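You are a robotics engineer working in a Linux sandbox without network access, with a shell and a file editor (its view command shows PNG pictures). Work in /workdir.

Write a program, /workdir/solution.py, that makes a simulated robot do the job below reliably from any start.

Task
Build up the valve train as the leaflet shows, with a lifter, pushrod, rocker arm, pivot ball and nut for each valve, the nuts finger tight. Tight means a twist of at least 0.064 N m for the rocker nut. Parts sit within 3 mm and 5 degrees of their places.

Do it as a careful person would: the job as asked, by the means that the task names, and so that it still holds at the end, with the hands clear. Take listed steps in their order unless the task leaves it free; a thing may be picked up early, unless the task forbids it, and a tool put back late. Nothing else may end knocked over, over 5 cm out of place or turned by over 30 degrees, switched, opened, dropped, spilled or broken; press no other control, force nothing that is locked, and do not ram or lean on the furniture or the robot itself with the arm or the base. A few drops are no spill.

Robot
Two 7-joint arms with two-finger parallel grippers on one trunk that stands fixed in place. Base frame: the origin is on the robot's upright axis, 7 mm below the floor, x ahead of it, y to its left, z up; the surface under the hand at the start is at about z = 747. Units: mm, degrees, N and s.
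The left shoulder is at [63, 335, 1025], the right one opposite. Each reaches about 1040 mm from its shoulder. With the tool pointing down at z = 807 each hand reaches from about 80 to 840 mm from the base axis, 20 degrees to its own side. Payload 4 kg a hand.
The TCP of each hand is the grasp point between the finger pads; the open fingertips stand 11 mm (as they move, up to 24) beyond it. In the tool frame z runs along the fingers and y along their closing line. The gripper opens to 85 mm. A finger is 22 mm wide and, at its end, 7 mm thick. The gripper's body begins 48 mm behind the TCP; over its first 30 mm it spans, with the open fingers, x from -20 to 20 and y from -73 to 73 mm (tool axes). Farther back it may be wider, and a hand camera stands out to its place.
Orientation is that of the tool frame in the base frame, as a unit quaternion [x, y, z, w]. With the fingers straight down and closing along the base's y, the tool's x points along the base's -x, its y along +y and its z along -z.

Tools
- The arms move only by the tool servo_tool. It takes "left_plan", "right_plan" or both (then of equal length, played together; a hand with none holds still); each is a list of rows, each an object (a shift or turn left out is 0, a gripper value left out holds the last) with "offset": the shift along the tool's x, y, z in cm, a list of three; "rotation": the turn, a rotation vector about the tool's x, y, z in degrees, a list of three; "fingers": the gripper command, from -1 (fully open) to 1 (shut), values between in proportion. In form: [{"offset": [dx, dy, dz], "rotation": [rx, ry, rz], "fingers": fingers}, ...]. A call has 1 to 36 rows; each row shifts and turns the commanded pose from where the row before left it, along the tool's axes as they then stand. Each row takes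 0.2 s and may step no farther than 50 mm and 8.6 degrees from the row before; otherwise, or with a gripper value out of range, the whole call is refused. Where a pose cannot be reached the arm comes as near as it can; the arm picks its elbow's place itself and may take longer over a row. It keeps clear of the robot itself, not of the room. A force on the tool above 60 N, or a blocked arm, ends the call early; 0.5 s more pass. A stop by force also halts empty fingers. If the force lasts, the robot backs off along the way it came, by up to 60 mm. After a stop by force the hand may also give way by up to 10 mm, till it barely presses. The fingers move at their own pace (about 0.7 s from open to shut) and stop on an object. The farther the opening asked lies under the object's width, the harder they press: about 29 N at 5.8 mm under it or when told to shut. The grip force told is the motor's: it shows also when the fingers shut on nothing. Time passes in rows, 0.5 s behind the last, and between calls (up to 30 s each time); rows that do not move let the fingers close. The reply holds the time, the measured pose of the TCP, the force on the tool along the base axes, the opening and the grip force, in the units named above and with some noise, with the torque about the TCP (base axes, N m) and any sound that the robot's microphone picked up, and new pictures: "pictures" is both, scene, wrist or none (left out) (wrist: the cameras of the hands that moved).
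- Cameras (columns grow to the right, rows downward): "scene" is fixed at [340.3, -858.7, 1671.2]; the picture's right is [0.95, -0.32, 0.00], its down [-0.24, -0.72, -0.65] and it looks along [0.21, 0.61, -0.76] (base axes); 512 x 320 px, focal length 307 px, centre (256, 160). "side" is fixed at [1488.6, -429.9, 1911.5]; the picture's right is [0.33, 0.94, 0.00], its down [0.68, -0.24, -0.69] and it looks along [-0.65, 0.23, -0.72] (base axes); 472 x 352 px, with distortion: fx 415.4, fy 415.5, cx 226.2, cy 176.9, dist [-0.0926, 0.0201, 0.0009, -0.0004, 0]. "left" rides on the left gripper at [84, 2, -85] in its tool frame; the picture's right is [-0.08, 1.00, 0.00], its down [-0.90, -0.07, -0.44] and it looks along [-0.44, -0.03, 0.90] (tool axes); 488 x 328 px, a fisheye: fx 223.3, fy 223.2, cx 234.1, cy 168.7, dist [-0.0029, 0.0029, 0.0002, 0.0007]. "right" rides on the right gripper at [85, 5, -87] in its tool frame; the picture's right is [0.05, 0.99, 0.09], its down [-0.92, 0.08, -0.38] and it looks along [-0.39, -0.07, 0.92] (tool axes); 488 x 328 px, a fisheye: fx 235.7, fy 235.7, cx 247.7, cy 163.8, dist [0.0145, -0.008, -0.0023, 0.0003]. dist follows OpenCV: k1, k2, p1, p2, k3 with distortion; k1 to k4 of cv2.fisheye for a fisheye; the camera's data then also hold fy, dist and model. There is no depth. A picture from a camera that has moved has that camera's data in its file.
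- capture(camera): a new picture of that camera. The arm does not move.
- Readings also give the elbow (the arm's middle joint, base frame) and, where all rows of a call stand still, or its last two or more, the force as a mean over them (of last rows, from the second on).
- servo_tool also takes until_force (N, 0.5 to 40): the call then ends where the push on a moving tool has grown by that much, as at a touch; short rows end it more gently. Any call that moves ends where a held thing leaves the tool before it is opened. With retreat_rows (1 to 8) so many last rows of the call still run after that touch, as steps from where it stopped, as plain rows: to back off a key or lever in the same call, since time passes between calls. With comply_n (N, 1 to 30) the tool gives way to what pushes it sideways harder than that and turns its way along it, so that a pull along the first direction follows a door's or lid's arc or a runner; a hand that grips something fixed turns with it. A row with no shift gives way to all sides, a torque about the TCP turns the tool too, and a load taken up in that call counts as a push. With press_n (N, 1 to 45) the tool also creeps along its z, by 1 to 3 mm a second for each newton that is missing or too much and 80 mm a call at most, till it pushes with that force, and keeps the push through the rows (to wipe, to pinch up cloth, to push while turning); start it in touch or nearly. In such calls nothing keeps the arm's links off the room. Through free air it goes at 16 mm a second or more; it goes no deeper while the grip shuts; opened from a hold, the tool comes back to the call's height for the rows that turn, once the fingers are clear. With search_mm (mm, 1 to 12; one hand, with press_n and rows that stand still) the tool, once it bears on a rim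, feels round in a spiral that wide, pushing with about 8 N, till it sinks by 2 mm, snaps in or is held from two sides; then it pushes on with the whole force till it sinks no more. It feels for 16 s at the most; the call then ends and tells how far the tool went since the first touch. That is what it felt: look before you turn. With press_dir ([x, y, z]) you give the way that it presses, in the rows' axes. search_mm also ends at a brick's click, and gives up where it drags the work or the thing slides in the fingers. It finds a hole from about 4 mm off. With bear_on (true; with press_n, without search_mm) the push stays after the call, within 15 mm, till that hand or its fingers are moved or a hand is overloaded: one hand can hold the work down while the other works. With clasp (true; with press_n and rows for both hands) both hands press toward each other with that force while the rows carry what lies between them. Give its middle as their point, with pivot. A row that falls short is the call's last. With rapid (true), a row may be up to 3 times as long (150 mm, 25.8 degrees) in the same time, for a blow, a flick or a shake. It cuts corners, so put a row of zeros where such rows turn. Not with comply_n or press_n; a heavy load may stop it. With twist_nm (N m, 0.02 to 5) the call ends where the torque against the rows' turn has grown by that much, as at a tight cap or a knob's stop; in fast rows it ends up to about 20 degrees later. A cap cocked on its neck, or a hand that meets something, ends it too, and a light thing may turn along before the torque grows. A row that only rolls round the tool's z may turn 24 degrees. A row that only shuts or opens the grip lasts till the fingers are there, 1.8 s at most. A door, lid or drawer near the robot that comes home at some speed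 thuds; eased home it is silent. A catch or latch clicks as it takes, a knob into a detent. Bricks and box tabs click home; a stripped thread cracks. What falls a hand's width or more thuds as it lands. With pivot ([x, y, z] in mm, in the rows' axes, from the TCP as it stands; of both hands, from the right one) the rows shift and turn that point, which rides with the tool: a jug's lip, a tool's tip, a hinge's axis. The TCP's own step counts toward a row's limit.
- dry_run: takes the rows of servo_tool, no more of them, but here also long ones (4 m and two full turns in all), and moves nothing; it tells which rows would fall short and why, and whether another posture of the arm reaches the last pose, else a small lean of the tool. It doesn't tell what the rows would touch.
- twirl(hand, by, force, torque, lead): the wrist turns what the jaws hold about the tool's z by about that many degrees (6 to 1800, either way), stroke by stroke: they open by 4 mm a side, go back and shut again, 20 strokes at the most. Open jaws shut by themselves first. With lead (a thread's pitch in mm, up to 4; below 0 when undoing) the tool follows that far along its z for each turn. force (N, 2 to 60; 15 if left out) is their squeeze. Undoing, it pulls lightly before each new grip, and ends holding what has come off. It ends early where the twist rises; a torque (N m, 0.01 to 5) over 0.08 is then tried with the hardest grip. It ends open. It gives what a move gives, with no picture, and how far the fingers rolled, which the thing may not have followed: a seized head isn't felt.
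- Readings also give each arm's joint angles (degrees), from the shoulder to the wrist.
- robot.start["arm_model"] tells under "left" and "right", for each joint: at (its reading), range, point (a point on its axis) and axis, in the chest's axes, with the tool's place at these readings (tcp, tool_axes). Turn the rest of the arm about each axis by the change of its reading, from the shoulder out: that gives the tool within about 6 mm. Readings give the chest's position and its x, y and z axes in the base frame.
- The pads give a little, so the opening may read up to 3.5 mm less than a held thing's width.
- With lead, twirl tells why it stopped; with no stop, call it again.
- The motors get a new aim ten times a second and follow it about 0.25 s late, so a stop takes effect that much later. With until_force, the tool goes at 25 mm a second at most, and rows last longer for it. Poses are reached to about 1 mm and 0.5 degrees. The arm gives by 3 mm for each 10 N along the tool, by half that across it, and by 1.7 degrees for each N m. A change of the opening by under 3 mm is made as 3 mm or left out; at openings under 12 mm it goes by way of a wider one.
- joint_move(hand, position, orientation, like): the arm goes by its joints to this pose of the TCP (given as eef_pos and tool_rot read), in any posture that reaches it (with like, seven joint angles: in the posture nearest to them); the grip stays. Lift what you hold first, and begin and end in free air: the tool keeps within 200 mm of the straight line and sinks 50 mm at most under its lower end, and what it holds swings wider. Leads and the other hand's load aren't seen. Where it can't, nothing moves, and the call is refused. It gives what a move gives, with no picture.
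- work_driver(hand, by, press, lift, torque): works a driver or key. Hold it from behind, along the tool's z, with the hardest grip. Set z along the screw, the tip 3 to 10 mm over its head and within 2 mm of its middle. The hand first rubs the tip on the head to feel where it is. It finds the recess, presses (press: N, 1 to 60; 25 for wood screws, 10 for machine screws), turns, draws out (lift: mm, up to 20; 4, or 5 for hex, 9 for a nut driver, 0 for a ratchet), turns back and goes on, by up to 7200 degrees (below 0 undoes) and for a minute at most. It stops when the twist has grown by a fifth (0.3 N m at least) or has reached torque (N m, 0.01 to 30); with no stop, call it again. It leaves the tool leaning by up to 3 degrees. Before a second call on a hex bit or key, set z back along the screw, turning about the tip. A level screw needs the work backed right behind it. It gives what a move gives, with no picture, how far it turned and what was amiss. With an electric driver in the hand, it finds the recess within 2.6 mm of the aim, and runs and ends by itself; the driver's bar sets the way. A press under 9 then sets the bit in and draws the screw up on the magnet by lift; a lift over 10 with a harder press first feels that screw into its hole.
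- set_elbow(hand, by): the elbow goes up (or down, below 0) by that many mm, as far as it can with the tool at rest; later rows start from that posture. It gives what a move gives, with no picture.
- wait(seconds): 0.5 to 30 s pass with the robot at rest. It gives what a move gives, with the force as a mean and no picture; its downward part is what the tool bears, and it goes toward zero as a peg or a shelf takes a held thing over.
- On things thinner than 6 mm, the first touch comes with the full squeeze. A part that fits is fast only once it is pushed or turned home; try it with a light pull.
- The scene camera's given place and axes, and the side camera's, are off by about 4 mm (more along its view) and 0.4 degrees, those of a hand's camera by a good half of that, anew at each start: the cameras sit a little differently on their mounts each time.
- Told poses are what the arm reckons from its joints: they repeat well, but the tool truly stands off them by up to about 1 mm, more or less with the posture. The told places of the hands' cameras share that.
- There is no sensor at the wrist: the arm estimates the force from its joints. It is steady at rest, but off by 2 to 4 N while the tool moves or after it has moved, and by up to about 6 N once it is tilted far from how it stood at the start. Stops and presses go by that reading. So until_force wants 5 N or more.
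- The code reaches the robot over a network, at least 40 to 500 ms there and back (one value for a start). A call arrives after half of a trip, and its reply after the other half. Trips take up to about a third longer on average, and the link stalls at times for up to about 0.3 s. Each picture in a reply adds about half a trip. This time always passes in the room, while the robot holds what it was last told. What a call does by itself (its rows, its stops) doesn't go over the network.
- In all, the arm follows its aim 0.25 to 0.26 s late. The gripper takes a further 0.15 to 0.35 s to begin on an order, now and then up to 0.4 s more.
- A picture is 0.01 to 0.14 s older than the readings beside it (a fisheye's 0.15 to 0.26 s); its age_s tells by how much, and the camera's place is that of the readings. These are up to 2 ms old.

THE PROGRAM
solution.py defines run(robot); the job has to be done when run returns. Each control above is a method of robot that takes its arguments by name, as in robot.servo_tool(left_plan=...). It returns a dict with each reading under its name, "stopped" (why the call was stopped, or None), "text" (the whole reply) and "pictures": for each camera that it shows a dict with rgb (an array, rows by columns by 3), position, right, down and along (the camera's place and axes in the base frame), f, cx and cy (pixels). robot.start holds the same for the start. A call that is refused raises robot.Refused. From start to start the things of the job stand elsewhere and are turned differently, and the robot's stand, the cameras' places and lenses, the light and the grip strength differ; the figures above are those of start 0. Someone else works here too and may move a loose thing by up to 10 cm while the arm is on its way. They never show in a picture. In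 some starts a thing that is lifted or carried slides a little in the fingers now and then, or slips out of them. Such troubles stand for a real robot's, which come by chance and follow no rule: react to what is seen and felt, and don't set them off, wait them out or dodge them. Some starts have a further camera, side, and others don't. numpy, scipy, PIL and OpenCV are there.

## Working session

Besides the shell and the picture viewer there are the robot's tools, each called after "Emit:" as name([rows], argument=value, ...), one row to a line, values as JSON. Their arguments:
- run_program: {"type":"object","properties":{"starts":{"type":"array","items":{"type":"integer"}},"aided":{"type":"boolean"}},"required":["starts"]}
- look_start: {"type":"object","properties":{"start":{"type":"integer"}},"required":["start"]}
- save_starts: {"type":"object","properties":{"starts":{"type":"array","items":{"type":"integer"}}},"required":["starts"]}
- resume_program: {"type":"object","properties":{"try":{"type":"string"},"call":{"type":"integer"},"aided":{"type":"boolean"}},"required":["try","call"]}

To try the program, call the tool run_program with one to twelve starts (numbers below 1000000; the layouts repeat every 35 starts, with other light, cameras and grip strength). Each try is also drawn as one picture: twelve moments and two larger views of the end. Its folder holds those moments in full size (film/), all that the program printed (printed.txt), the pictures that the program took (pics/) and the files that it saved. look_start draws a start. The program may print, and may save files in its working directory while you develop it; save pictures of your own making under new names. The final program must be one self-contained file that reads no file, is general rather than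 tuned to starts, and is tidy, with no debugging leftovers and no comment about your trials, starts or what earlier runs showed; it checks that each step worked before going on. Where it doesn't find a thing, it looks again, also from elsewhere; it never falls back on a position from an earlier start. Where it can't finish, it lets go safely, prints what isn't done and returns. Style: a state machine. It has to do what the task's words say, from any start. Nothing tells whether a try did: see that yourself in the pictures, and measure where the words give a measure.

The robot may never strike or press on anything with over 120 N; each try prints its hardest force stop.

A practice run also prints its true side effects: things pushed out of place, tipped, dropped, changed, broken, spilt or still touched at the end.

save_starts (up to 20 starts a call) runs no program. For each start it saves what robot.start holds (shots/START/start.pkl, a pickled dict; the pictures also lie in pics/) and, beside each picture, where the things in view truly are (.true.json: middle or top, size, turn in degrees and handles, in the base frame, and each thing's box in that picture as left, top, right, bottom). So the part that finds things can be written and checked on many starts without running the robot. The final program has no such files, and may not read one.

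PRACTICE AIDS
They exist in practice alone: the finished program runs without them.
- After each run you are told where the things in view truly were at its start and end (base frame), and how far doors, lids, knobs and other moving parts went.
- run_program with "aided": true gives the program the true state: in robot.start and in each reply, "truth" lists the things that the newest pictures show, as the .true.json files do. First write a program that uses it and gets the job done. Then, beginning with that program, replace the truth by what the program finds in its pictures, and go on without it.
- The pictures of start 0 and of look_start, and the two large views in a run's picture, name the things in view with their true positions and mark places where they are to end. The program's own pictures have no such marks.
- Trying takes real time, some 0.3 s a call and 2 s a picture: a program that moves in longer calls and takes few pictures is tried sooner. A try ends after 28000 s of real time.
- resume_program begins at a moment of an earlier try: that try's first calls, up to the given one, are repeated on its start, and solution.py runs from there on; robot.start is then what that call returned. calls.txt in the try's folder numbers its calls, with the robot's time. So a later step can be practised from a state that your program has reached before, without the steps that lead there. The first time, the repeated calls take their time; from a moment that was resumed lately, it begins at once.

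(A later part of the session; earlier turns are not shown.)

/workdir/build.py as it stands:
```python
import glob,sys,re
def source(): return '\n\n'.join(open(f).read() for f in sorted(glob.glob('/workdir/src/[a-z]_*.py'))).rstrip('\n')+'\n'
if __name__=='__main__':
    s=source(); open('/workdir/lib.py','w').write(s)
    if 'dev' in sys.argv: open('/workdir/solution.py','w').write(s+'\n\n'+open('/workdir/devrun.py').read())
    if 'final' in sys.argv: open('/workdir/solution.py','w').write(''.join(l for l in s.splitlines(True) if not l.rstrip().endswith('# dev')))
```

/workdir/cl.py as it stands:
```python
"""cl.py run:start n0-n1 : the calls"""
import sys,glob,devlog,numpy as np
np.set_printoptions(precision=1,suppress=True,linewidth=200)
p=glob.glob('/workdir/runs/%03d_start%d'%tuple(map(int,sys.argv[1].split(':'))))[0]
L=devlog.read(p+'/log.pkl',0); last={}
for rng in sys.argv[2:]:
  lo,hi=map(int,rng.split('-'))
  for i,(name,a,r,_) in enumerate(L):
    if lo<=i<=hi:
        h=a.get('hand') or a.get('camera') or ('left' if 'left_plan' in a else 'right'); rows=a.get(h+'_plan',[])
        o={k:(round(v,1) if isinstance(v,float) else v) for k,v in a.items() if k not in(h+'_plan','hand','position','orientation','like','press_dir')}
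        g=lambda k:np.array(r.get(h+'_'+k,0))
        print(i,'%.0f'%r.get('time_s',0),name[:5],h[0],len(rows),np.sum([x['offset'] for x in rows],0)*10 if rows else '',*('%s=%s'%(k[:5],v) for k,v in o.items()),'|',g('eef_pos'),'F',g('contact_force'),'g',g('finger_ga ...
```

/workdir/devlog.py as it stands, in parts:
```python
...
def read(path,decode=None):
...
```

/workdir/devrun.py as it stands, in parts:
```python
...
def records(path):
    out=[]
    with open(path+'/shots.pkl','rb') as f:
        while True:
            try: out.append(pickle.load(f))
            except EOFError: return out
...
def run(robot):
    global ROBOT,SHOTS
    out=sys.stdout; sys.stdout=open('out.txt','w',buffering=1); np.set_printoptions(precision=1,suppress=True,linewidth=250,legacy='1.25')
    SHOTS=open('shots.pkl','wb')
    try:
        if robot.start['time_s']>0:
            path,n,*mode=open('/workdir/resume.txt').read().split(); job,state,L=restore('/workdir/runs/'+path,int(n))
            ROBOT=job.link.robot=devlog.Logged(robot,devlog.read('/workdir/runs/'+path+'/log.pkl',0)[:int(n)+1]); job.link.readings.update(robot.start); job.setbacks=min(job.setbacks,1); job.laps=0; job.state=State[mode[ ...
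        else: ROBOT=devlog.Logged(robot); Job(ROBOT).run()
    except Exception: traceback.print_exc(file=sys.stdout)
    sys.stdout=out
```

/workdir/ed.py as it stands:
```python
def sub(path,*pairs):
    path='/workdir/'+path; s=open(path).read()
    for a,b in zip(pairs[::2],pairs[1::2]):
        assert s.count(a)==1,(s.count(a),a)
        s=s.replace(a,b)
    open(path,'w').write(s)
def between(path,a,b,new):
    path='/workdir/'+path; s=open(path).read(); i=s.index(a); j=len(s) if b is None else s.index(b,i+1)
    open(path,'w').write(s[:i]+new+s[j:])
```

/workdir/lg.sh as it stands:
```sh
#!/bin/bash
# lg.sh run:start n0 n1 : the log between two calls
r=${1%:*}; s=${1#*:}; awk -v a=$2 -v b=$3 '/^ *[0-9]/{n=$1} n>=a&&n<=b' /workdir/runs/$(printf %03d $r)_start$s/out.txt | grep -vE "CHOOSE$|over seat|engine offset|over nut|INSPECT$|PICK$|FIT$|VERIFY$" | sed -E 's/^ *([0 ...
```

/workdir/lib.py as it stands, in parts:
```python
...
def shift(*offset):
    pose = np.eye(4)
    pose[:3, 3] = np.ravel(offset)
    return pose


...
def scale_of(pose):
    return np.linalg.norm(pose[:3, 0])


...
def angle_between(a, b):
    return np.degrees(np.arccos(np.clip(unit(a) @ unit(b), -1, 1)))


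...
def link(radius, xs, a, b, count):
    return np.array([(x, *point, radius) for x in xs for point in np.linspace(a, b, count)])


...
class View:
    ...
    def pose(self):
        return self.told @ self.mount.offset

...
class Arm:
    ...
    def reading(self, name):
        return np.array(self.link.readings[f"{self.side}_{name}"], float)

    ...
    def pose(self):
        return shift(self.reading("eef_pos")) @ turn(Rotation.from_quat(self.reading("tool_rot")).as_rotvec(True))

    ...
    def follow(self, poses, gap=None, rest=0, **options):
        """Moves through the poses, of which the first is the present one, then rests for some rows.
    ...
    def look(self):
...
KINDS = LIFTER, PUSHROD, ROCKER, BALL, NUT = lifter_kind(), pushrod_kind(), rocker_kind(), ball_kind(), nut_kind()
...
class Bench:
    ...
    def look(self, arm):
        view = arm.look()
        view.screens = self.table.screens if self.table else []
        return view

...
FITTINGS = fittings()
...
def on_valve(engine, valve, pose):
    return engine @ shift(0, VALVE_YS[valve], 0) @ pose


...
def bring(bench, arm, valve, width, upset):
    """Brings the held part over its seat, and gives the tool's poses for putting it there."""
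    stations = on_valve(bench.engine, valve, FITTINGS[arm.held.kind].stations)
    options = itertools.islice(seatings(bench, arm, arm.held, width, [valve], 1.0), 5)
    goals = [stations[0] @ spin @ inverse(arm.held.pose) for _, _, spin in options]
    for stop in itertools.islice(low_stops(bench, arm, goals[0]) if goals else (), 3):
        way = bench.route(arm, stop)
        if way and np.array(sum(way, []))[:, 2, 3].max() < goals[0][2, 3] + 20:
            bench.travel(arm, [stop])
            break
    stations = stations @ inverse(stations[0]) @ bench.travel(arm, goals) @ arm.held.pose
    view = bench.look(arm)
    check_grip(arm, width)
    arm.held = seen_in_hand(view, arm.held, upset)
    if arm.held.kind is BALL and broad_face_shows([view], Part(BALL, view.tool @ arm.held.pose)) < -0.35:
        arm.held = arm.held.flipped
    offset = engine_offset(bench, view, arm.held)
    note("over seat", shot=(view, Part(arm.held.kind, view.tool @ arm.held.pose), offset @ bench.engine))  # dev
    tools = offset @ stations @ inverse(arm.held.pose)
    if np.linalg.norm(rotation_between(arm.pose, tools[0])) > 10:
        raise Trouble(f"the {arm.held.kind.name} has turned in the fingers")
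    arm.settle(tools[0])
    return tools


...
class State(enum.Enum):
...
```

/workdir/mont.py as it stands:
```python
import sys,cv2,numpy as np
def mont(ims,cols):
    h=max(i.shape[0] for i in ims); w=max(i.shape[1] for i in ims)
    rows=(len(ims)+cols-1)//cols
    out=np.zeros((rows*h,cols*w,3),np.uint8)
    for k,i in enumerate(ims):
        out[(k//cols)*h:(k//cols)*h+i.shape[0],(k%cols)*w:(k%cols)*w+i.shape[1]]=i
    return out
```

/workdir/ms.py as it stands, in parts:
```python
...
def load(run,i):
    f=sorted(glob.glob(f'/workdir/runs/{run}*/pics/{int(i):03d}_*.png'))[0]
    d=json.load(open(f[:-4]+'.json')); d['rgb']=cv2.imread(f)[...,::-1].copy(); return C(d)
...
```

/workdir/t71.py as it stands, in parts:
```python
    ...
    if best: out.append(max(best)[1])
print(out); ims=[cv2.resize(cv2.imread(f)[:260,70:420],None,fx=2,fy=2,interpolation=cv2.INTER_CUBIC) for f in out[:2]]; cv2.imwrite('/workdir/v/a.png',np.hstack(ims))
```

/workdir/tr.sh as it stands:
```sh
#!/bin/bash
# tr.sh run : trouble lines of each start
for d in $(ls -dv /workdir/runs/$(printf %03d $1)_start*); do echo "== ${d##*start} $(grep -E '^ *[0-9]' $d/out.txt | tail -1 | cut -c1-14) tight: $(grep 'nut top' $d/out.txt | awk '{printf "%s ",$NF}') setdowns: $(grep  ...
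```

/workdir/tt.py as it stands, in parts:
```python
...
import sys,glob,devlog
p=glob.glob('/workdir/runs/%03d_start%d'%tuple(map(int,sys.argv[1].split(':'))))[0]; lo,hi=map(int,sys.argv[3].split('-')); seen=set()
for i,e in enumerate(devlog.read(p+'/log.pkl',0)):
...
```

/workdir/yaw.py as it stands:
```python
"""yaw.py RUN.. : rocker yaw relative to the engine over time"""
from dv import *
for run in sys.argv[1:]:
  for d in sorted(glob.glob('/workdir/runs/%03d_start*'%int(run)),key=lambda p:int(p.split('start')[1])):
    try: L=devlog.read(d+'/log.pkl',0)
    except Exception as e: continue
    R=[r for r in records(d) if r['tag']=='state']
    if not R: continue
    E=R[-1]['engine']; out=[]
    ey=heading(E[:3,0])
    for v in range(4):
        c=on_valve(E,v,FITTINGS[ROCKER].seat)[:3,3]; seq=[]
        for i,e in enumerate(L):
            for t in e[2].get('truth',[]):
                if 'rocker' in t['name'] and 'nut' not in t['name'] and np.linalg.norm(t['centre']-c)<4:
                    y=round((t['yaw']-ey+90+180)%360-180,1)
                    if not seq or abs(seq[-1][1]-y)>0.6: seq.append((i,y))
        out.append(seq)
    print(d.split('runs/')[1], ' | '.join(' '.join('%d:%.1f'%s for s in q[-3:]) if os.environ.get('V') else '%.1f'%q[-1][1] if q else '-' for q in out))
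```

View /workdir/runs/031_start82/film.png

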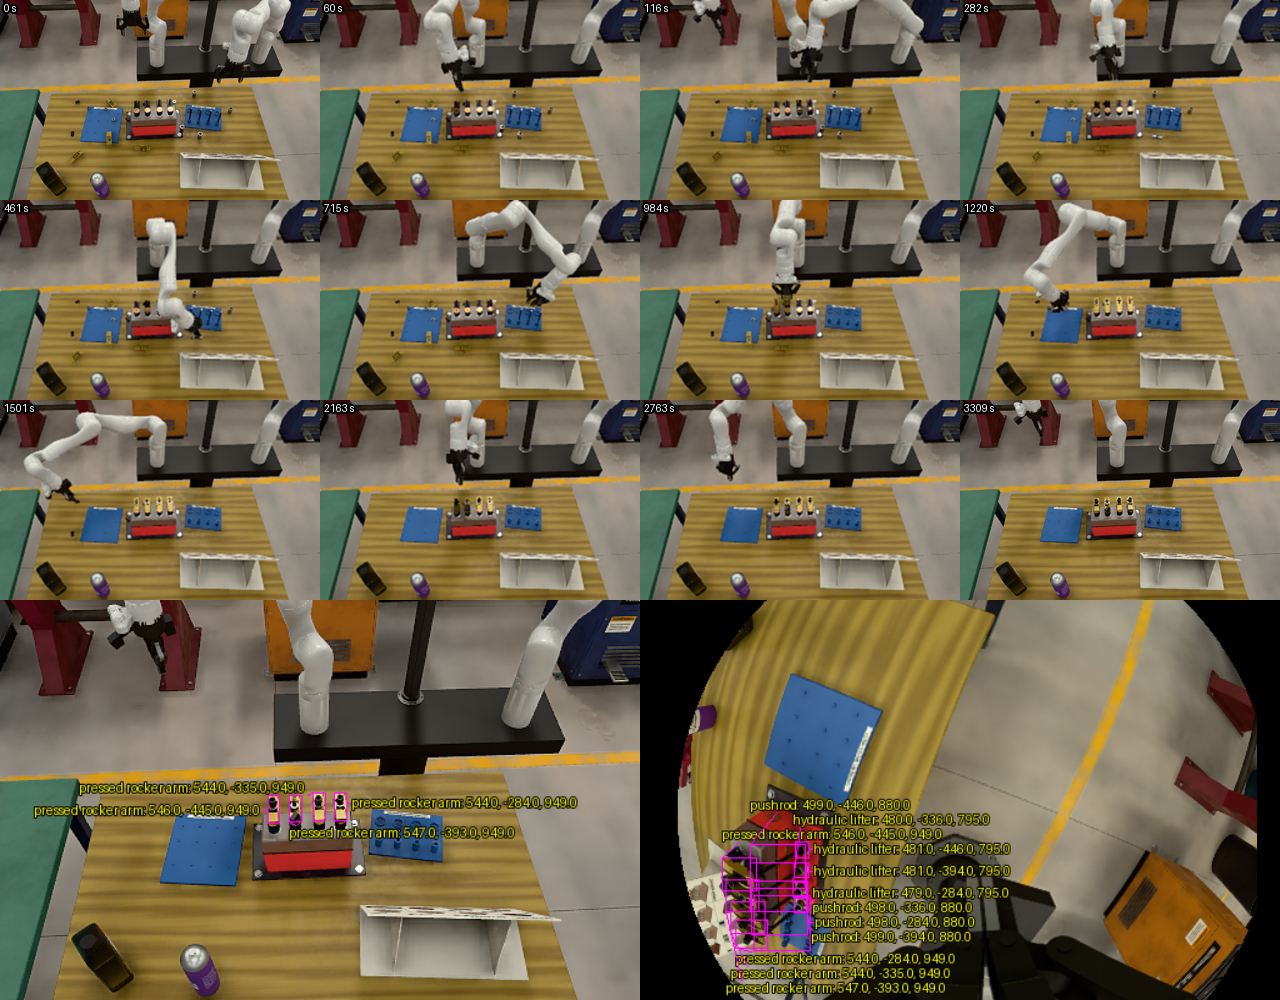

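```bash
cd /workdir && grep twirl runs/031_start82/calls.txt | cut -d' ' -f1 | tr '\n' ' '; cat > pm.py <<'E'
"""pm.py run:start a-b [w] [cols] [crop x0,y0,x1,y1] : montage of the pictures that a try took"""
import sys,glob,os,cv2,numpy as np
d='/workdir/runs/%03d_start%d'%tuple(map(int,sys.argv[1].split(':'))); rs=[tuple(map(int,(r+'-'+r).split('-')[:2])) for r in sys.argv[2].split(',')]
w=int(sys.argv[3]) if len(sys.argv)>3 else 240; cols=int(sys.argv[4]) if len(sys.argv)>4 else 6
c=list(map(int,sys.argv[5].split(','))) if len(sys.argv)>5 else [130,130,360,328]
fs=sorted((int(os.path.basename(f).split('_')[0]),f) for f in glob.glob(d+'/pics/*t.png')); ims=[]
for n,f in fs:
    if any(a<=n<=b for a,b in rs):
        im=cv2.imread(f)[c[1]:c[3],c[0]:c[2]]; im=(255*(im/255)**.7).astype(np.uint8); im=cv2.resize(im,(w,w*im.shape[0]//im.shape[1]),interpolation=cv2.INTER_CUBIC)
        cv2.putText(im,str(n),(3,16),0,.55,(0,255,255),2); ims.append(im)
while len(ims)%cols: ims.append(0*ims[0])
cv2.imwrite('/workdir/v/a.png',np.vstack([np.hstack(ims[i:i+cols]) for i in range(0,len(ims),cols)])); print(len(ims))
E
ls runs/031_start82/pics | grep png | cut -d_ -f1 | sort -n | awk '$1>640 && $1<1100' | tr '\n' ' '
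```

```text
782 783 784 785 832 833 834 835 895 946 947 948 949 642 647 650 653 656 671 674 677 680 683 686 689 693 700 703 706 709 712 715 718 721 730 732 734 736 738 740 744 746 749 761 769 773 775 779 793 798 802 804 807 825 831 837 855 858 863 878 884 890 907 910 916 931 935 943 947 950 955 972 974 977 991 997 1006 1025 1029 1032 1035 1038 1041 1045 1049 1057 1060 1063 1066 1069 1072 1076 1079 1088 1091 1094 1097 
```

```bash
cd /workdir && python pm.py 31:82 798-931 250 5 100,90,390,328
```

```text
20
```

View /workdir/v/a.png

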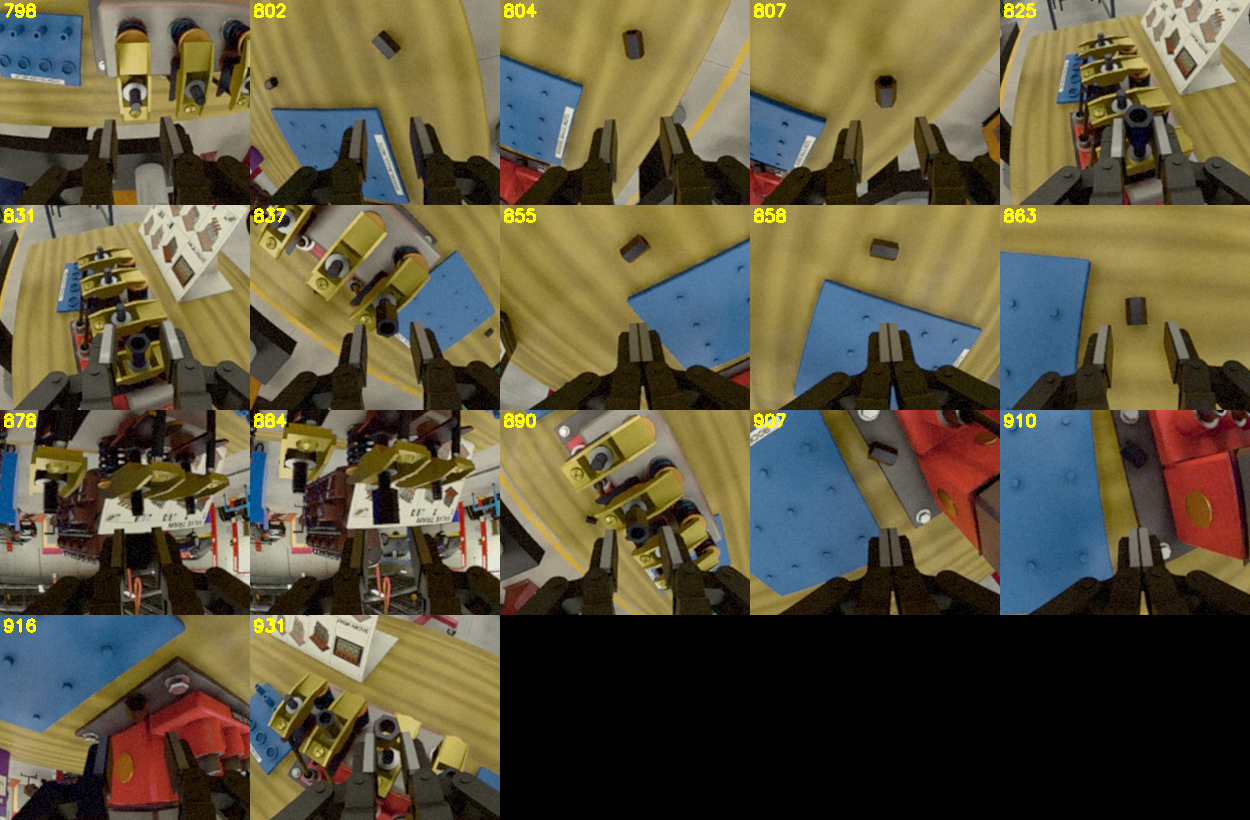

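```bash
cd /workdir && python pm.py 31:82 931-997 310 4 130,120,370,328
```

```text
12
```

View /workdir/v/a.png

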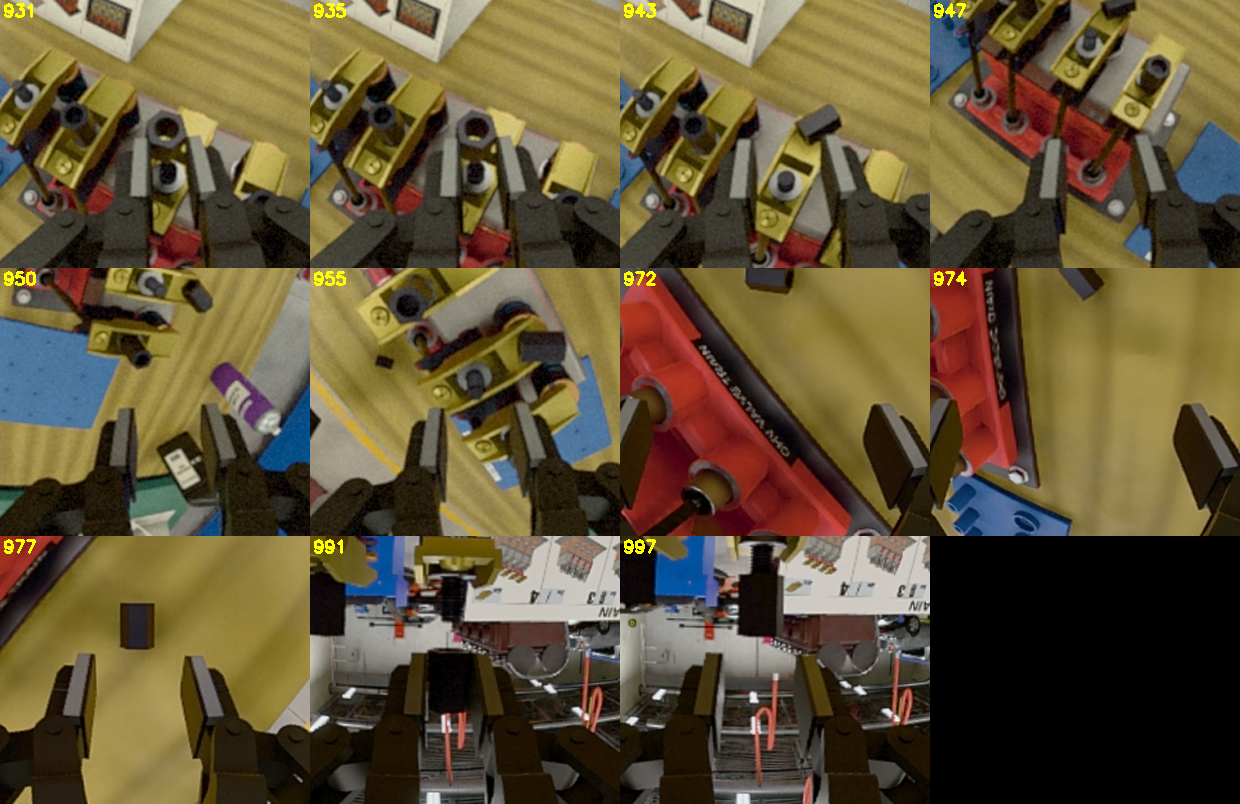

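```bash
cd /workdir && python - <<'E'
import glob,json,os,numpy as np
d='/workdir/runs/031_start72/pics/'; t=np.array([597,-9,935.]); o=[]
for n,f in sorted((int(os.path.basename(f).split('_')[0]),f) for f in glob.glob(d+'*t.json')):
    j=json.load(open(f)); v=t-j['position']
    if 400<n<1000 and np.linalg.norm(v)<230 and v@j['along']/np.linalg.norm(v)>.93: o.append(n)
print(o)
E
```

```text
[448, 454, 514, 520, 619, 624, 652, 660, 663, 666, 675, 683, 690, 693, 697, 759, 771, 773, 776, 903, 914, 916, 919]
```

```bash
cd /workdir && python pm.py 31:72 626-697 310 4 130,120,370,328
```

```text
12
```

View /workdir/v/a.png

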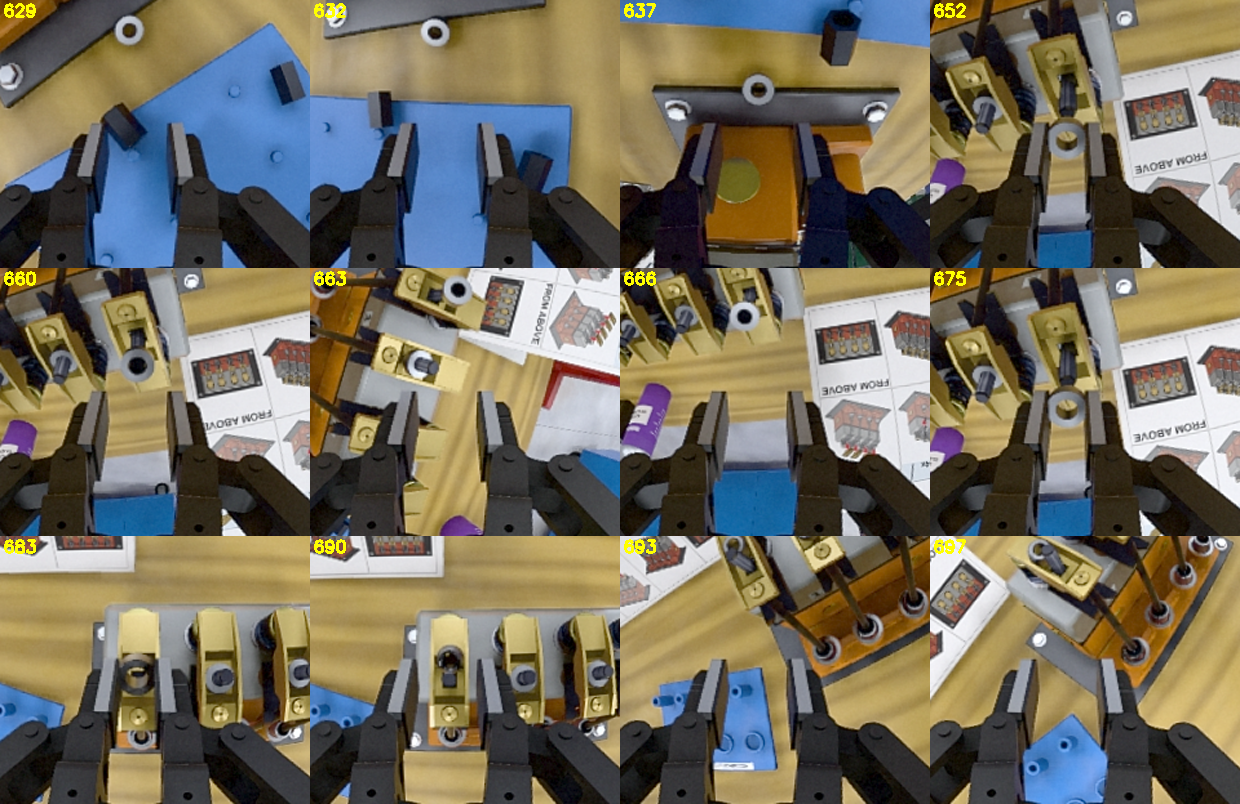

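Emit:
run_program(starts=[72,82], aided=true)

```text
start 72: the program ran to its end; ended at 2360 s after 828 calls; force stops 0; side effects: none; picture: runs/032_start72/film.png
truly, at the start (base frame, mm): hydraulic lifter middle [467.0, 201.0, 764.0], turned -45.0 degrees; pushrod middle [568.0, 254.0, 806.0], turned -101.0 degrees; pressed rocker arm middle [627.0, 37.0, 747.0], turned -86.0 degrees; pivot ball middle [616.0, -234.0, 739.0], turned -58.0 degrees; hydraulic lifter middle [387.0, 320.0, 755.0], turned -12.0 degrees; pushrod middle [559.0, 208.0, 806.0], turned -101.0 degrees; pressed rocker arm middle [632.0, -547.0, 740.0], turned -176.0 degrees; pivot ball middle [538.0, -323.0, 746.0], turned -133.0 degrees; hydraulic lifter middle [634.0, 195.0, 755.0], turned -101.0 degrees; pushrod middle [550.0, 161.0, 806.0], turned -101.0 degrees; pressed rocker arm middle [737.0, -93.0, 740.0], turned -168.0 degrees; pivot ball middle [845.0, -345.0, 736.0], turned -40.0 degrees; hydraulic lifter middle [426.0, -26.0, 755.0], turned -48.0 degrees; pushrod middle [541.0, 115.0, 806.0], turned -101.0 degrees; pressed rocker arm middle [675.0, -409.0, 749.0], turned 1.0 degrees; pivot ball middle [804.0, -448.0, 736.0], turned -138.0 degrees
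truly, at the end (base frame, mm): hydraulic lifter middle [545.0, -115.0, 781.0], turned 30.0 degrees; pushrod middle [558.0, -11.0, 861.0], turned 90.0 degrees; pressed rocker arm middle [603.0, -9.0, 926.0], turned -88.0 degrees; pivot ball middle [597.0, -9.0, 925.0], turned -137.0 degrees; hydraulic lifter middle [547.0, -164.0, 781.0], turned 94.0 degrees; pushrod middle [560.0, -60.0, 861.0], turned 80.0 degrees; pressed rocker arm middle [610.0, -162.0, 926.0], turned -84.0 degrees; pivot ball middle [599.0, -58.0, 925.0], turned 143.0 degrees; hydraulic lifter middle [543.0, -61.0, 781.0], turned 12.0 degrees; pushrod middle [562.0, -114.0, 861.0], turned -105.0 degrees; pressed rocker arm middle [604.0, -58.0, 926.0], turned -88.0 degrees; pivot ball middle [601.0, -113.0, 925.0], turned -81.0 degrees; hydraulic lifter middle [541.0, -12.0, 781.0], turned 87.0 degrees; pushrod middle [564.0, -164.0, 861.0], turned -107.0 degrees; pressed rocker arm middle [608.0, -112.0, 926.0], turned -87.0 degrees; pivot ball middle [603.0, -162.0, 925.0], turned -102.0 degrees

start 82: the program ran to its end; ended at 2522 s after 854 calls; force stops 0; side effects: none; picture: runs/032_start82/film.png
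truly, at the start (base frame, mm): hydraulic lifter middle [589.0, -219.0, 775.0], turned 10.0 degrees; pushrod middle [562.0, -26.0, 822.0], turned -100.0 degrees; pressed rocker arm middle [681.0, -428.0, 751.0], turned 177.0 degrees; pivot ball middle [391.0, -243.0, 748.0], turned -35.0 degrees; hydraulic lifter middle [480.0, 58.0, 767.0], turned -151.0 degrees; pushrod middle [553.0, -75.0, 822.0], turned -100.0 degrees; pressed rocker arm middle [712.0, -761.0, 751.0], turned -134.0 degrees; pivot ball middle [503.0, -584.0, 758.0], turned -162.0 degrees; hydraulic lifter middle [356.0, -126.0, 767.0], turned -56.0 degrees; pushrod middle [545.0, -124.0, 822.0], turned -100.0 degrees; pressed rocker arm middle [619.0, -599.0, 761.0], turned 96.0 degrees; pivot ball middle [419.0, -729.0, 758.0], turned -134.0 degrees; hydraulic lifter middle [630.0, -129.0, 767.0], turned 66.0 degrees; pushrod middle [536.0, -174.0, 822.0], turned -100.0 degrees; pressed rocker arm middle [384.0, -606.0, 752.0], turned 128.0 degrees; pivot ball middle [430.0, -631.0, 758.0], turned 55.0 degrees
truly, at the end (base frame, mm): hydraulic lifter middle [481.0, -446.0, 795.0], turned 176.0 degrees; pushrod middle [498.0, -336.0, 880.0], turned -76.0 degrees; pressed rocker arm middle [544.0, -284.0, 949.0], turned -89.0 degrees; pivot ball middle [540.0, -393.0, 948.0], turned 28.0 degrees; hydraulic lifter middle [480.0, -336.0, 795.0], turned -40.0 degrees; pushrod middle [497.0, -285.0, 880.0], turned 67.0 degrees; pressed rocker arm middle [546.0, -446.0, 949.0], turned -90.0 degrees; pivot ball middle [542.0, -446.0, 948.0], turned 162.0 degrees; hydraulic lifter middle [480.0, -394.0, 795.0], turned 30.0 degrees; pushrod middle [499.0, -394.0, 880.0], turned -83.0 degrees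; pressed rocker arm middle [544.0, -336.0, 949.0], turned -89.0 degrees; pivot ball middle [540.0, -284.0, 948.0], turned 22.0 degrees; hydraulic lifter middle [480.0, -284.0, 795.0], turned 142.0 degrees; pushrod middle [499.0, -446.0, 880.0], turned -89.0 degrees; pressed rocker arm middle [547.0, -394.0, 949.0], turned -89.0 degrees; pivot ball middle [540.0, -336.0, 948.0], turned 123.0 degrees
```

```bash
cd /workdir && ./tr.sh 32 100; sed -n 1,135p src/i_planning.py
```

```text
== 72  824 2351  90  tight: -0.3 -0.5 -0.2 -0.5  setdowns: 1
   589 PICK: the fingers stand 0 mm apart on a part 18 mm wide
== 82  852 2515 145  tight: -0.7 -0.5 -0.4 -1.1  setdowns: 0
   131 FIT: the right hand fell short: stopped (right hand): the held thing left the tool; the commanded po
# ---------------------------------------------------------------------------- planning

PAD_HALF_WIDTH, TIP_CLEARANCE, HOVER, PUSH_RISE, STEEPEST = 11.0, 1.5, 45.0, 16.0, 60
SHIFTING_COST = 70


@dataclass
class Fitting:
    """How a kind of part is held and where it goes, for a valve at y = 0; makeshift pinches only serve to shift it."""
    pinches: list
    symmetries: np.ndarray
    seat: np.ndarray
    stations: list
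    makeshifts: list


def pinches(points, directions, width, cost=0.0):
    """Ways to pinch a part, as (point between the pads, closing line, width, cost)."""
    return [(point, direction, width, cost) for point in points for direction in directions]


def fitting(ways, symmetries, seat, hover, release, makeshifts=()):
    return Fitting(ways, symmetries, seat, [shift(hover * Z) @ seat, shift(release * Z) @ seat], list(makeshifts))


def pushrod_at(lean, lift=0.0):
    return shift(BORE_X, 0, 76.3 + lift) @ turn(lean * Y) @ shift(0, 0, 66.4)


def fittings():
    around, either_end = polygon(0, 0, 0, 1, 24), np.concatenate([spins(24), spins(24) @ turn(180 * Y)])
    return {
        LIFTER: fitting(pinches([17 * Z], around, 21.5) + pinches([-17 * Z], around[::2], 21.5, 30),
                        spins(24), shift(BORE_X, 0, 54.2), 42, 7),
        PUSHROD: Fitting(pinches([60 * Z, -60 * Z], around, 7.9), either_end, pushrod_at(16),
                         [pushrod_at(4, 20), pushrod_at(4), pushrod_at(14, 1)],
                         pinches([0 * Z], (Y, -Y), 7.9) + pinches([18 * Z, -18 * Z, 36 * Z, -36 * Z], (Y, -Y), 7.9, 3)),
        ROCKER: fitting(pinches([Z - 4 * X], (Y, -Y), 26.3) + pinches([Z - 16 * X, Z + 10 * X], (Y, -Y), 26.3, 8)
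                        + pinches([2 * Z - 29 * X, 2 * Z + 27 * X], (Y, -Y), 26.3, 20)
                        + pinches([7 * Z - 4 * X], (Y, -Y), 26.3, 5) + pinches([-5 * X], (Z, -Z), 18.2),
                        spins(1), shift(5.6, 0, 209), 41, 0, pinches(box((-5.5,), (-12, 12), (6,)), (Y, -Y), 2.3, 25)),
        BALL: fitting(pinches([3.5 * Z], around, 19.5), spins(24), shift(0, 0, 208), 38, 19),
        NUT: fitting(pinches([3 * Z, -3 * Z], around[::4], 16.2) + pinches([3 * Z, -3 * Z], around[2::4], 18.7, 4)
                     + pinches([0 * Z], (Z, -Z), 24.4, 10), either_end, shift(0, 0, 227), 28, 10),
    }


FITTINGS = fittings()


@dataclass
class Plan:
    """Which hand takes a part, how, and to which valve; with no valve it is only set down or pushed aside."""
    cost: float
    arm: Arm
    part: Part
    tool: np.ndarray
    width: float
    opening: int
    valve: int = None
    push: np.ndarray = None

    @property
    def held(self):
        return Part(self.part.kind, inverse(self.tool) @ self.part.pose)

    def over(self, share=1.0):
        return hover_over(self.tool, share) if self.push is None else hover_over(self.tool, share, PUSH_RISE)


def hover_over(tool, share=1.0, rise=4.0):
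    """The tool's pose so far along the way back from a part, which begins with a rise."""
    return shift(min(7.5 * share, 1) * rise * Z) @ tool @ shift(0, 0, -HOVER * share)


def on_valve(engine, valve, pose):
    return engine @ shift(0, VALVE_YS[valve], 0) @ pose


def grasps(part, makeshift):
    """Tool poses that pinch the part above the ground it lies on, with their widths and costs."""
    ways = FITTINGS[part.kind]
    ways, rolls = (ways.pinches + ways.makeshifts, (0, -12, 12, -24, 24)) if makeshift else (ways.pinches, (0,))
    pitch, aside, short = box(range(-STEEPEST, STEEPEST + 1, 5), (-6, -3, 0, 3, 6, 8), (-3, 0, 3)).T
    pitches = np.array([turn(angle * Y) for angle in pitch])
    sine, cosine = np.abs(pitches[:, 0, 2]), pitches[:, 2, 2]
    tools, widths, costs = [np.zeros((0, 4, 4))], [[]], [[]]
    for (point, direction, width, cost), roll in itertools.product(ways, rolls):
        point, across = apply(part.pose, point), unit(part.pose[:3, :3] @ direction)
        upright = frame(point, across, across[2] * across - Z) @ turn(roll * X)
        width = width * scale_of(part.pose) + 0.15 * abs(roll)
        if abs(across[2]) < 0.55 and width < OPEN - 5 and point[2] > part.centre[2] - 12:
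            height = point[2] - part.bottom - TIP_CLEARANCE - abs(upright[2, 1]) * (width / 2 + 10)
            depth = (height - (PAD_HALF_WIDTH - aside) * sine) / cosine
            depth = np.where(short < 0, depth, np.minimum(depth, 9)) - short
            inset = np.minimum(depth, PAD_HALF_WIDTH - np.abs(aside))
            poses = upright @ pitches
            poses[:, :3, 3] += ((np.where(pitch < 0, -1, 1) * aside)[:, None] * poses[:, :3, 0]
                                + (depth - tip_reach(width))[:, None] * poses[:, :3, 2])
            cost += lean_cost(poses) + 0.8 * (9 - inset) ** 2 + 0.3 * np.abs(aside) + 60 * abs(upright[2, 1])
            usable = (inset > 1.5) & (depth <= 9)
            tools.append(poses[usable])
            costs.append(cost[usable])
            widths.append(np.full(usable.sum(), width))
    return map(np.concatenate, (tools, widths, costs))


def fingertips(tools, gaps):
    """For each tool pose and opening, the middles of both fingertips."""
    middles = tools[..., :3, 3] + tip_reach(gaps)[..., None] * tools[..., :3, 2]
    return np.array([middles + side * gaps[..., None] * tools[..., :3, 1] for side in (-0.5, 0.5)])


def lean_cost(tools):
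    return 0.004 * np.degrees(np.arccos(np.clip(-tools[:, 2, 2], -1, 1))) ** 2


def seatings(bench, arm, held, width, valves, margin=3.0):
    """The ways in which a held part can go to a seat, as (cost, valve, the part's turn), best first."""
    ways = FITTINGS[held.kind]
    choices = list(itertools.product(valves, ways.symmetries))
    tools = np.array([on_valve(bench.engine, valve, ways.stations) @ spin for valve, spin in choices])
    tools = tools @ inverse(held.pose)
    strain = arm.strain(tools).reshape(len(tools), -1).max(1)
    askew = 1 - np.abs(tools[:, 0, :3, 1] @ unit(bench.engine[:3, 1]))
    costs = 12 * strain + lean_cost(tools[:, 0]) + (60 if held.kind is PUSHROD else 8) * askew
    costs += 15 * (held.kind is PUSHROD) * (tools[:, 0, :3, 0] @ bench.engine[:3, 0] > 0)
    possible = (strain < 1.1 - 0.05 * margin) & (tools[:, 0, 2, 2] < -0.2)
    order = np.argsort(costs)
    for batch in np.split(order[possible[order]], [2, 40])[:2]:
        for station in range(len(ways.stations)):
            batch = batch[bench.leaves(margin, arm, tools[batch, station], hand_balls(round(width + 10)))]
        yield from ((costs[i], *choices[i]) for i in batch if arm.can_glide(tools[i]))
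```

```bash
cd /workdir && V=1 python yaw.py 32; cat > t72.py <<'E'
"""how a kind is put on: true tilt and offset at the last look, at release, and the end height"""
from dv import *
K={'ball':BALL,'nut':NUT}[sys.argv[1]]; rows=[]
for d in sorted(sum((glob.glob('/workdir/runs/%03d_start*'%int(a)) for a in sys.argv[2:]),[])):
    if not os.path.exists(d+'/shots.pkl'): continue
    L=devlog.read(d+'/log.pkl',0); RR=records(d); S=[r for r in RR if r['tag']=='state']
    for r in RR:
        if r['tag']=='over seat' and KINDS[r['part'][0]] is K:
            s=[s for s in S if s['n']<=r['n']][-1]; nx=[s for s in S if s['n']>r['n']]
            if not nx or nx[0]['state']!='VERIFY': continue
            seat=on_valve(s['engine'],s['plan']['valve'],FITTINGS[K].seat)[:3,3]; sc=scale_of(s['engine']); m=nx[0]['n']
            def tr(i):
                ts=[t for t in L[i][2].get('truth',[]) if K.name in t['name'] and np.linalg.norm((t['centre']-seat)[:2])<15]
                return (np.array(ts[0]['centre']),ts[0].get('tilt',0)) if ts else (np.full(3,np.nan),np.nan)
            a,b,c=tr(r['n']),tr(m-1),tr(m)
            rows.append((d[-11:].replace('_start',':').replace('s/',''),r['n'],angle_between(r['tool'][:3,2],-Z),r['part'][2],np.linalg.norm((a[0]-r['part'][1][:3,3])[:2]),min(a[1],180-a[1]),min(b[1],180-b[1]),(b[0]-seat)[2]/sc,np.linalg.norm((b[0]-seat)[:2]),(c[0]-seat)[2]/sc))
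A=np.array([r[2:] for r in rows]); print(len(A),np.isfinite(A[:,2]).sum(),'lean score err tilt0 tiltrel zrel xyrel zend'); print(np.nanpercentile(A,[1,10,50,90,99],axis=0).round(1))
bad=np.nan_to_num(A[:,2]/2+A[:,4]/6+(A[:,5]-np.nanmedian(A[:,5]))/2)
for i in np.argsort(-bad)[:8]: print(rows[i][:2],A[i].round(1))
print('score<0.6',(A[:,1]<0.6).mean())
E
python t72.py ball 26 27 28 30 32; python t72.py nut 26 27 28 30 32; python - <<'E'
import sys,glob,os; sys.path.insert(0,'/workdir'); import devlog
L=devlog.read('/workdir/runs/032_start72/log.pkl',1); a=[i for i,e in enumerate(L) if e[2].get('pictures')]
b=sorted({int(os.path.basename(f).split('_')[0]) for f in glob.glob('/workdir/runs/032_start72/pics/*.png')}); print(len(a),len(b),list(zip(a,b))[::25])
E
cut -d' ' -f4- runs/032_start72/calls.txt | sort | uniq -c
```

```text
032_start72 346:0.5 709:3.5 | 376:-0.5 377:0.5 | 403:-0.5 | 465:-0.5
032_start82 444:0.4 445:-0.6 | 473:0.4 | 503:0.4 | 531:-0.6 646:0.4
184 184 lean score err tilt0 tiltrel zrel xyrel zend
[[ 0.   0.   0.1  0.   0.  12.9  0.1 -0.8]
 [ 0.1  0.   0.3  0.   0.  17.5  0.2 -0.6]
 [14.8  0.   0.7  0.   1.  19.   0.6 -0. ]
 [20.1  0.   1.5  1.   2.  20.3  1.2  0.5]
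 [75.   0.   2.4 16.5  8.7 21.8  1.6  0.8]]
('026:37', 930) [ 9.5  0.   1.8 16.  15.  23.9  0.2  0.4]
('028:54', 806) [12.2  0.   1.  13.  12.  21.5  0.9 -0.1]
('026:31', 821) [15.   0.   1.4  0.   1.  21.7  0.8 -0. ]
('030:69', 627) [20.3  0.   1.  19.   8.  19.8  0.8  0.2]
('030:65', 637) [ 0.   0.   0.7  1.   1.  22.1  0.5  0.7]
('026:37', 829) [15.   0.   1.6  1.   2.  20.7  0.8  0.4]
('026:45', 505) [14.7  0.   1.4  0.   1.  21.1  0.  -0.3]
('027:50', 495) [15.3  0.   1.3  0.   1.  20.7  0.8  0.6]
score<0.6 1.0
180 4 lean score err tilt0 tiltrel zrel xyrel zend
[[38.9  0.   0.4  0.   0.   7.4  0.4  7.4]
 [54.8  0.   0.4  0.   0.   7.8  0.5  7.8]
 [65.   0.   0.6  0.   0.   9.1  0.8  9.1]
 [70.1  0.   0.8  1.4  0.  10.3  0.9 10.3]
 [75.1  0.   0.9  1.9  0.  10.8  0.9 10.8]]
('026:38', 625) [69.7  0.   0.6  0.   0.  10.8  0.8 10.8]
('030:60', 735) [75.1  0.   0.9  0.   0.   9.   0.9  9. ]
('026:37', 1023) [69.8  0.   0.6  2.   0.   9.2  0.4  9.2]
('026:27', 593) [69.8  0.   nan  nan  nan  nan  nan  nan]
('026:28', 699) [70.  0. nan nan nan nan nan nan]
('026:28', 750) [54.8  0.   nan  nan  nan  nan  nan  nan]
('026:27', 698) [59.9  0.   nan  nan  nan  nan  nan  nan]
('026:27', 639) [65.  0. nan nan nan nan nan nan]
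score<0.6 1.0
129 129 [(0, 0), (114, 142), (281, 323), (441, 491), (601, 657), (785, 849)]
    199 joint_move
    617 servo_tool
     12 twirl
```

```bash
cd /workdir && ./lg.sh 32:72 684 714 140; python cl.py 32:72 706-711 | cut -c1-150; sed -n 590,632p runs/031_start72/calls.txt | awk '{printf "%s:%.0f%s ",$1,$2,substr($4,1,1)}'; echo; sed -n 858,896p runs/031_start82/calls.txt | awk '{printf "%s:%.0f%s ",$1,$2,substr($4,1,1)}'
```

```text
686 inspect nut [ 419.4 -355.8 738.1] 0.91 [(([-0.5, -0.1, -0. ]), 1.26)]
686 plan r c39 p-20 r-0 w17 o15 v0
690 hover [-1.2 -0.3 0. ] 1.18
695 touch -0.4 -0.5 False
697 gap 17.3 of 17.5 [-0.8 -0.9 4.8]
705 in hand [-0. 0.] 1.25 1.04
708 lowered [-0.2 0.1 2.7] [1. 0.9 3.4]
711 seated 1.06 [-0.4 0.5 -0.5] [-0. -0.1 0.9]
711 TIGHTEN
711 lean 0 right
706 1648 servo r 2 [ 0.7 -0.4 -0.3] | [ 589.3 -148.3  970.5] F [-0.5  1.2  0.9] g 17.3 
707 1652 servo r 15 [-19.8  -0.2   8. ] until=5.0 | [ 589.4 -148.3  952. ] F [1.7 0.8 2.9] g 17.3 stopped in row 15 (right hand): the force on the t
708 1653 servo r 2 [-2.6 -0.1  1.3] until=5.0 | [ 589.4 -148.3  951.8] F [1.  0.9 3.4] g 17.3 stopped in row 2 (right hand): the force on the to
709 1655 servo r 2 [0 0 0] | [ 589.3 -147.9  952.5] F [0.7 1.2 4.7] g 27.2 
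710 1656 servo r 3 [ 27.9  -0.  -10.9] | [ 589.5 -148.1  981.3] F [0.6 0.  2.1] g 27.2 
711 1657 servo r 2 [0 0 0] pictu=wrist | [ 589.5 -148.2  981.1] F [0.6 0.1 2. ] g 27.2 
590:1232s 591:1232s 592:1236s 593:1239j 594:1242j 595:1246j 596:1249j 597:1250s 598:1252s 599:1254s 600:1256s 601:1265s 602:1266s 603:1268s 604:1270s 605:1271s 606:1275j 607:1276s 608:1277s 609:1281j 610:1282s 611:1283s 612:1284s 613:1286s 614:1286s 615:1289s 616:1290s 617:1291s 618:1293s 619:1294s 620:1295s 621:1296s 622:1298s 623:1301j 624:1305j 625:1308j 626:1312j 627:1313s 628:1314s 629:1315s 630:1318s 631:1320s 632:1321s 
858:2096s 859:2096s 860:2098s 861:2099s 862:2101s 863:2105j 864:2108j 865:2111j 866:2115j 867:2115s 868:2116s 869:2117s 870:2118s 871:2120s 872:2120s 873:2122s 874:2124s 875:2125s 876:2143s 877:2150s 878:2152s 879:2153s 880:2154s 881:2155s 882:2156j 883:2157s 884:2158s 885:2162j 886:2162s 887:2163s 888:2164s 889:2168j 890:2169s 891:2170s 892:2171s 893:2173s 894:2174s 895:2176t 896:2177s 
```

```bash
cd /workdir && python - <<'E'
from ed import *
sub('devrun.py','job.state=State[mode[0]] if mode else state; job.run()','''job.state=State[mode[0]] if mode and mode[0].isupper() else state
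            if mode and mode[0].endswith('.py'): exec(open('/workdir/'+mode[0]).read(),dict(globals(),job=job,robot=robot))
            else: job.run()''')
E
cat > x1.py <<'E'
arm=job.arms[0]; C=np.array([597,-9,945.])
def show(tag):
    v=arm.look(); print(tag,arm.pose[:3,3],'F',arm.reading('contact_force'),'gap',arm.gap,[(np.array(t['centre']),t.get('tilt')) for t in job.link.readings.get('truth',[]) if 'ball' in t['name'] and np.linalg.norm(t['centre']-C)<40])
print(arm.pose[:3,:3].T.round(2).tolist(),on_valve(job.bench.engine,3,shift(0,0,228))[:3,3],scale_of(job.bench.engine))
show('start')
for width in 3,:
    r=arm.follow([], rest=3, press_n=7, search_mm=width, press_dir=list(-arm.pose[2, :3])); print(r['stopped']); show('searched')
E
echo "032_start72 600 x1.py" > resume.txt; python build.py dev
```

```text
(no output)
```

Emit:
resume_program(try="031_start72", call=600, aided=true)

```text
start 72: the program ran to its end; ended at 1267 s after 3 calls; force stops 0; side effects: vt ball0 is still touched; picture: runs/033_start72/film.png
truly, at the start (base frame, mm): hydraulic lifter middle [467.0, 201.0, 764.0], turned -45.0 degrees; pushrod middle [568.0, 254.0, 806.0], turned -101.0 degrees; pressed rocker arm middle [627.0, 37.0, 747.0], turned -86.0 degrees; pivot ball middle [616.0, -234.0, 739.0], turned -58.0 degrees; hydraulic lifter middle [387.0, 320.0, 755.0], turned -12.0 degrees; pushrod middle [559.0, 208.0, 806.0], turned -101.0 degrees; pressed rocker arm middle [632.0, -547.0, 740.0], turned -176.0 degrees; pivot ball middle [538.0, -323.0, 746.0], turned -133.0 degrees; hydraulic lifter middle [634.0, 195.0, 755.0], turned -101.0 degrees; pushrod middle [550.0, 161.0, 806.0], turned -101.0 degrees; pressed rocker arm middle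 [737.0, -93.0, 740.0], turned -168.0 degrees; pivot ball middle [845.0, -345.0, 736.0], turned -40.0 degrees; hydraulic lifter middle [426.0, -26.0, 755.0], turned -48.0 degrees; pushrod middle [541.0, 115.0, 806.0], turned -101.0 degrees; pressed rocker arm middle [675.0, -409.0, 749.0], turned 1.0 degrees; pivot ball middle [804.0, -448.0, 736.0], turned -138.0 degrees
truly, at the end (base frame, mm): hydraulic lifter middle [545.0, -115.0, 781.0], turned 47.0 degrees; pushrod middle [558.0, -11.0, 861.0], turned 122.0 degrees; pressed rocker arm middle [602.0, -9.0, 926.0], turned -88.0 degrees; pivot ball middle [595.0, -9.0, 948.0], turned -168.0 degrees; hydraulic lifter middle [547.0, -164.0, 781.0], turned -109.0 degrees; pushrod middle [560.0, -60.0, 861.0], turned 76.0 degrees; pressed rocker arm middle [609.0, -162.0, 926.0], turned -88.0 degrees; pivot ball middle [599.0, -58.0, 925.0], turned 92.0 degrees; hydraulic lifter middle [543.0, -61.0, 781.0], turned 28.0 degrees; pushrod middle [562.0, -114.0, 861.0], turned -107.0 degrees; pressed rocker arm middle [605.0, -59.0, 926.0], turned -88.0 degrees; pivot ball middle [601.0, -113.0, 925.0], turned -80.0 degrees; hydraulic lifter middle [541.0, -12.0, 781.0], turned 158.0 degrees; pushrod middle [564.0, -163.0, 861.0], turned -109.0 degrees; pressed rocker arm middle [607.0, -112.0, 926.0], turned -87.0 degrees; pivot ball middle [604.0, -162.0, 925.0], turned 85.0 degrees
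```

```bash
cd /workdir && cut -c1-260 runs/033_start72/out.txt | head -20
```

```text
[[-0.95, 0.21, -0.21], [0.22, 0.98, 0.0], [0.21, -0.04, -0.98]] [596.9  -9.4 943.3] 0.9332193353880691
start [596.2  -9.2 975.9] F [-0.7  0.4  1.7] gap 16.7 [(array([598., -10., 955.]), 25)]
stopped in row 3 (right hand): it sank and bears again, or is held from two sides; the commanded pose is now the measured one
searched [593.6  -8.6 968.8] F [-1.4 -0.8  1.2] gap 16.7 [(array([595.,  -9., 948.]), 24)]
```

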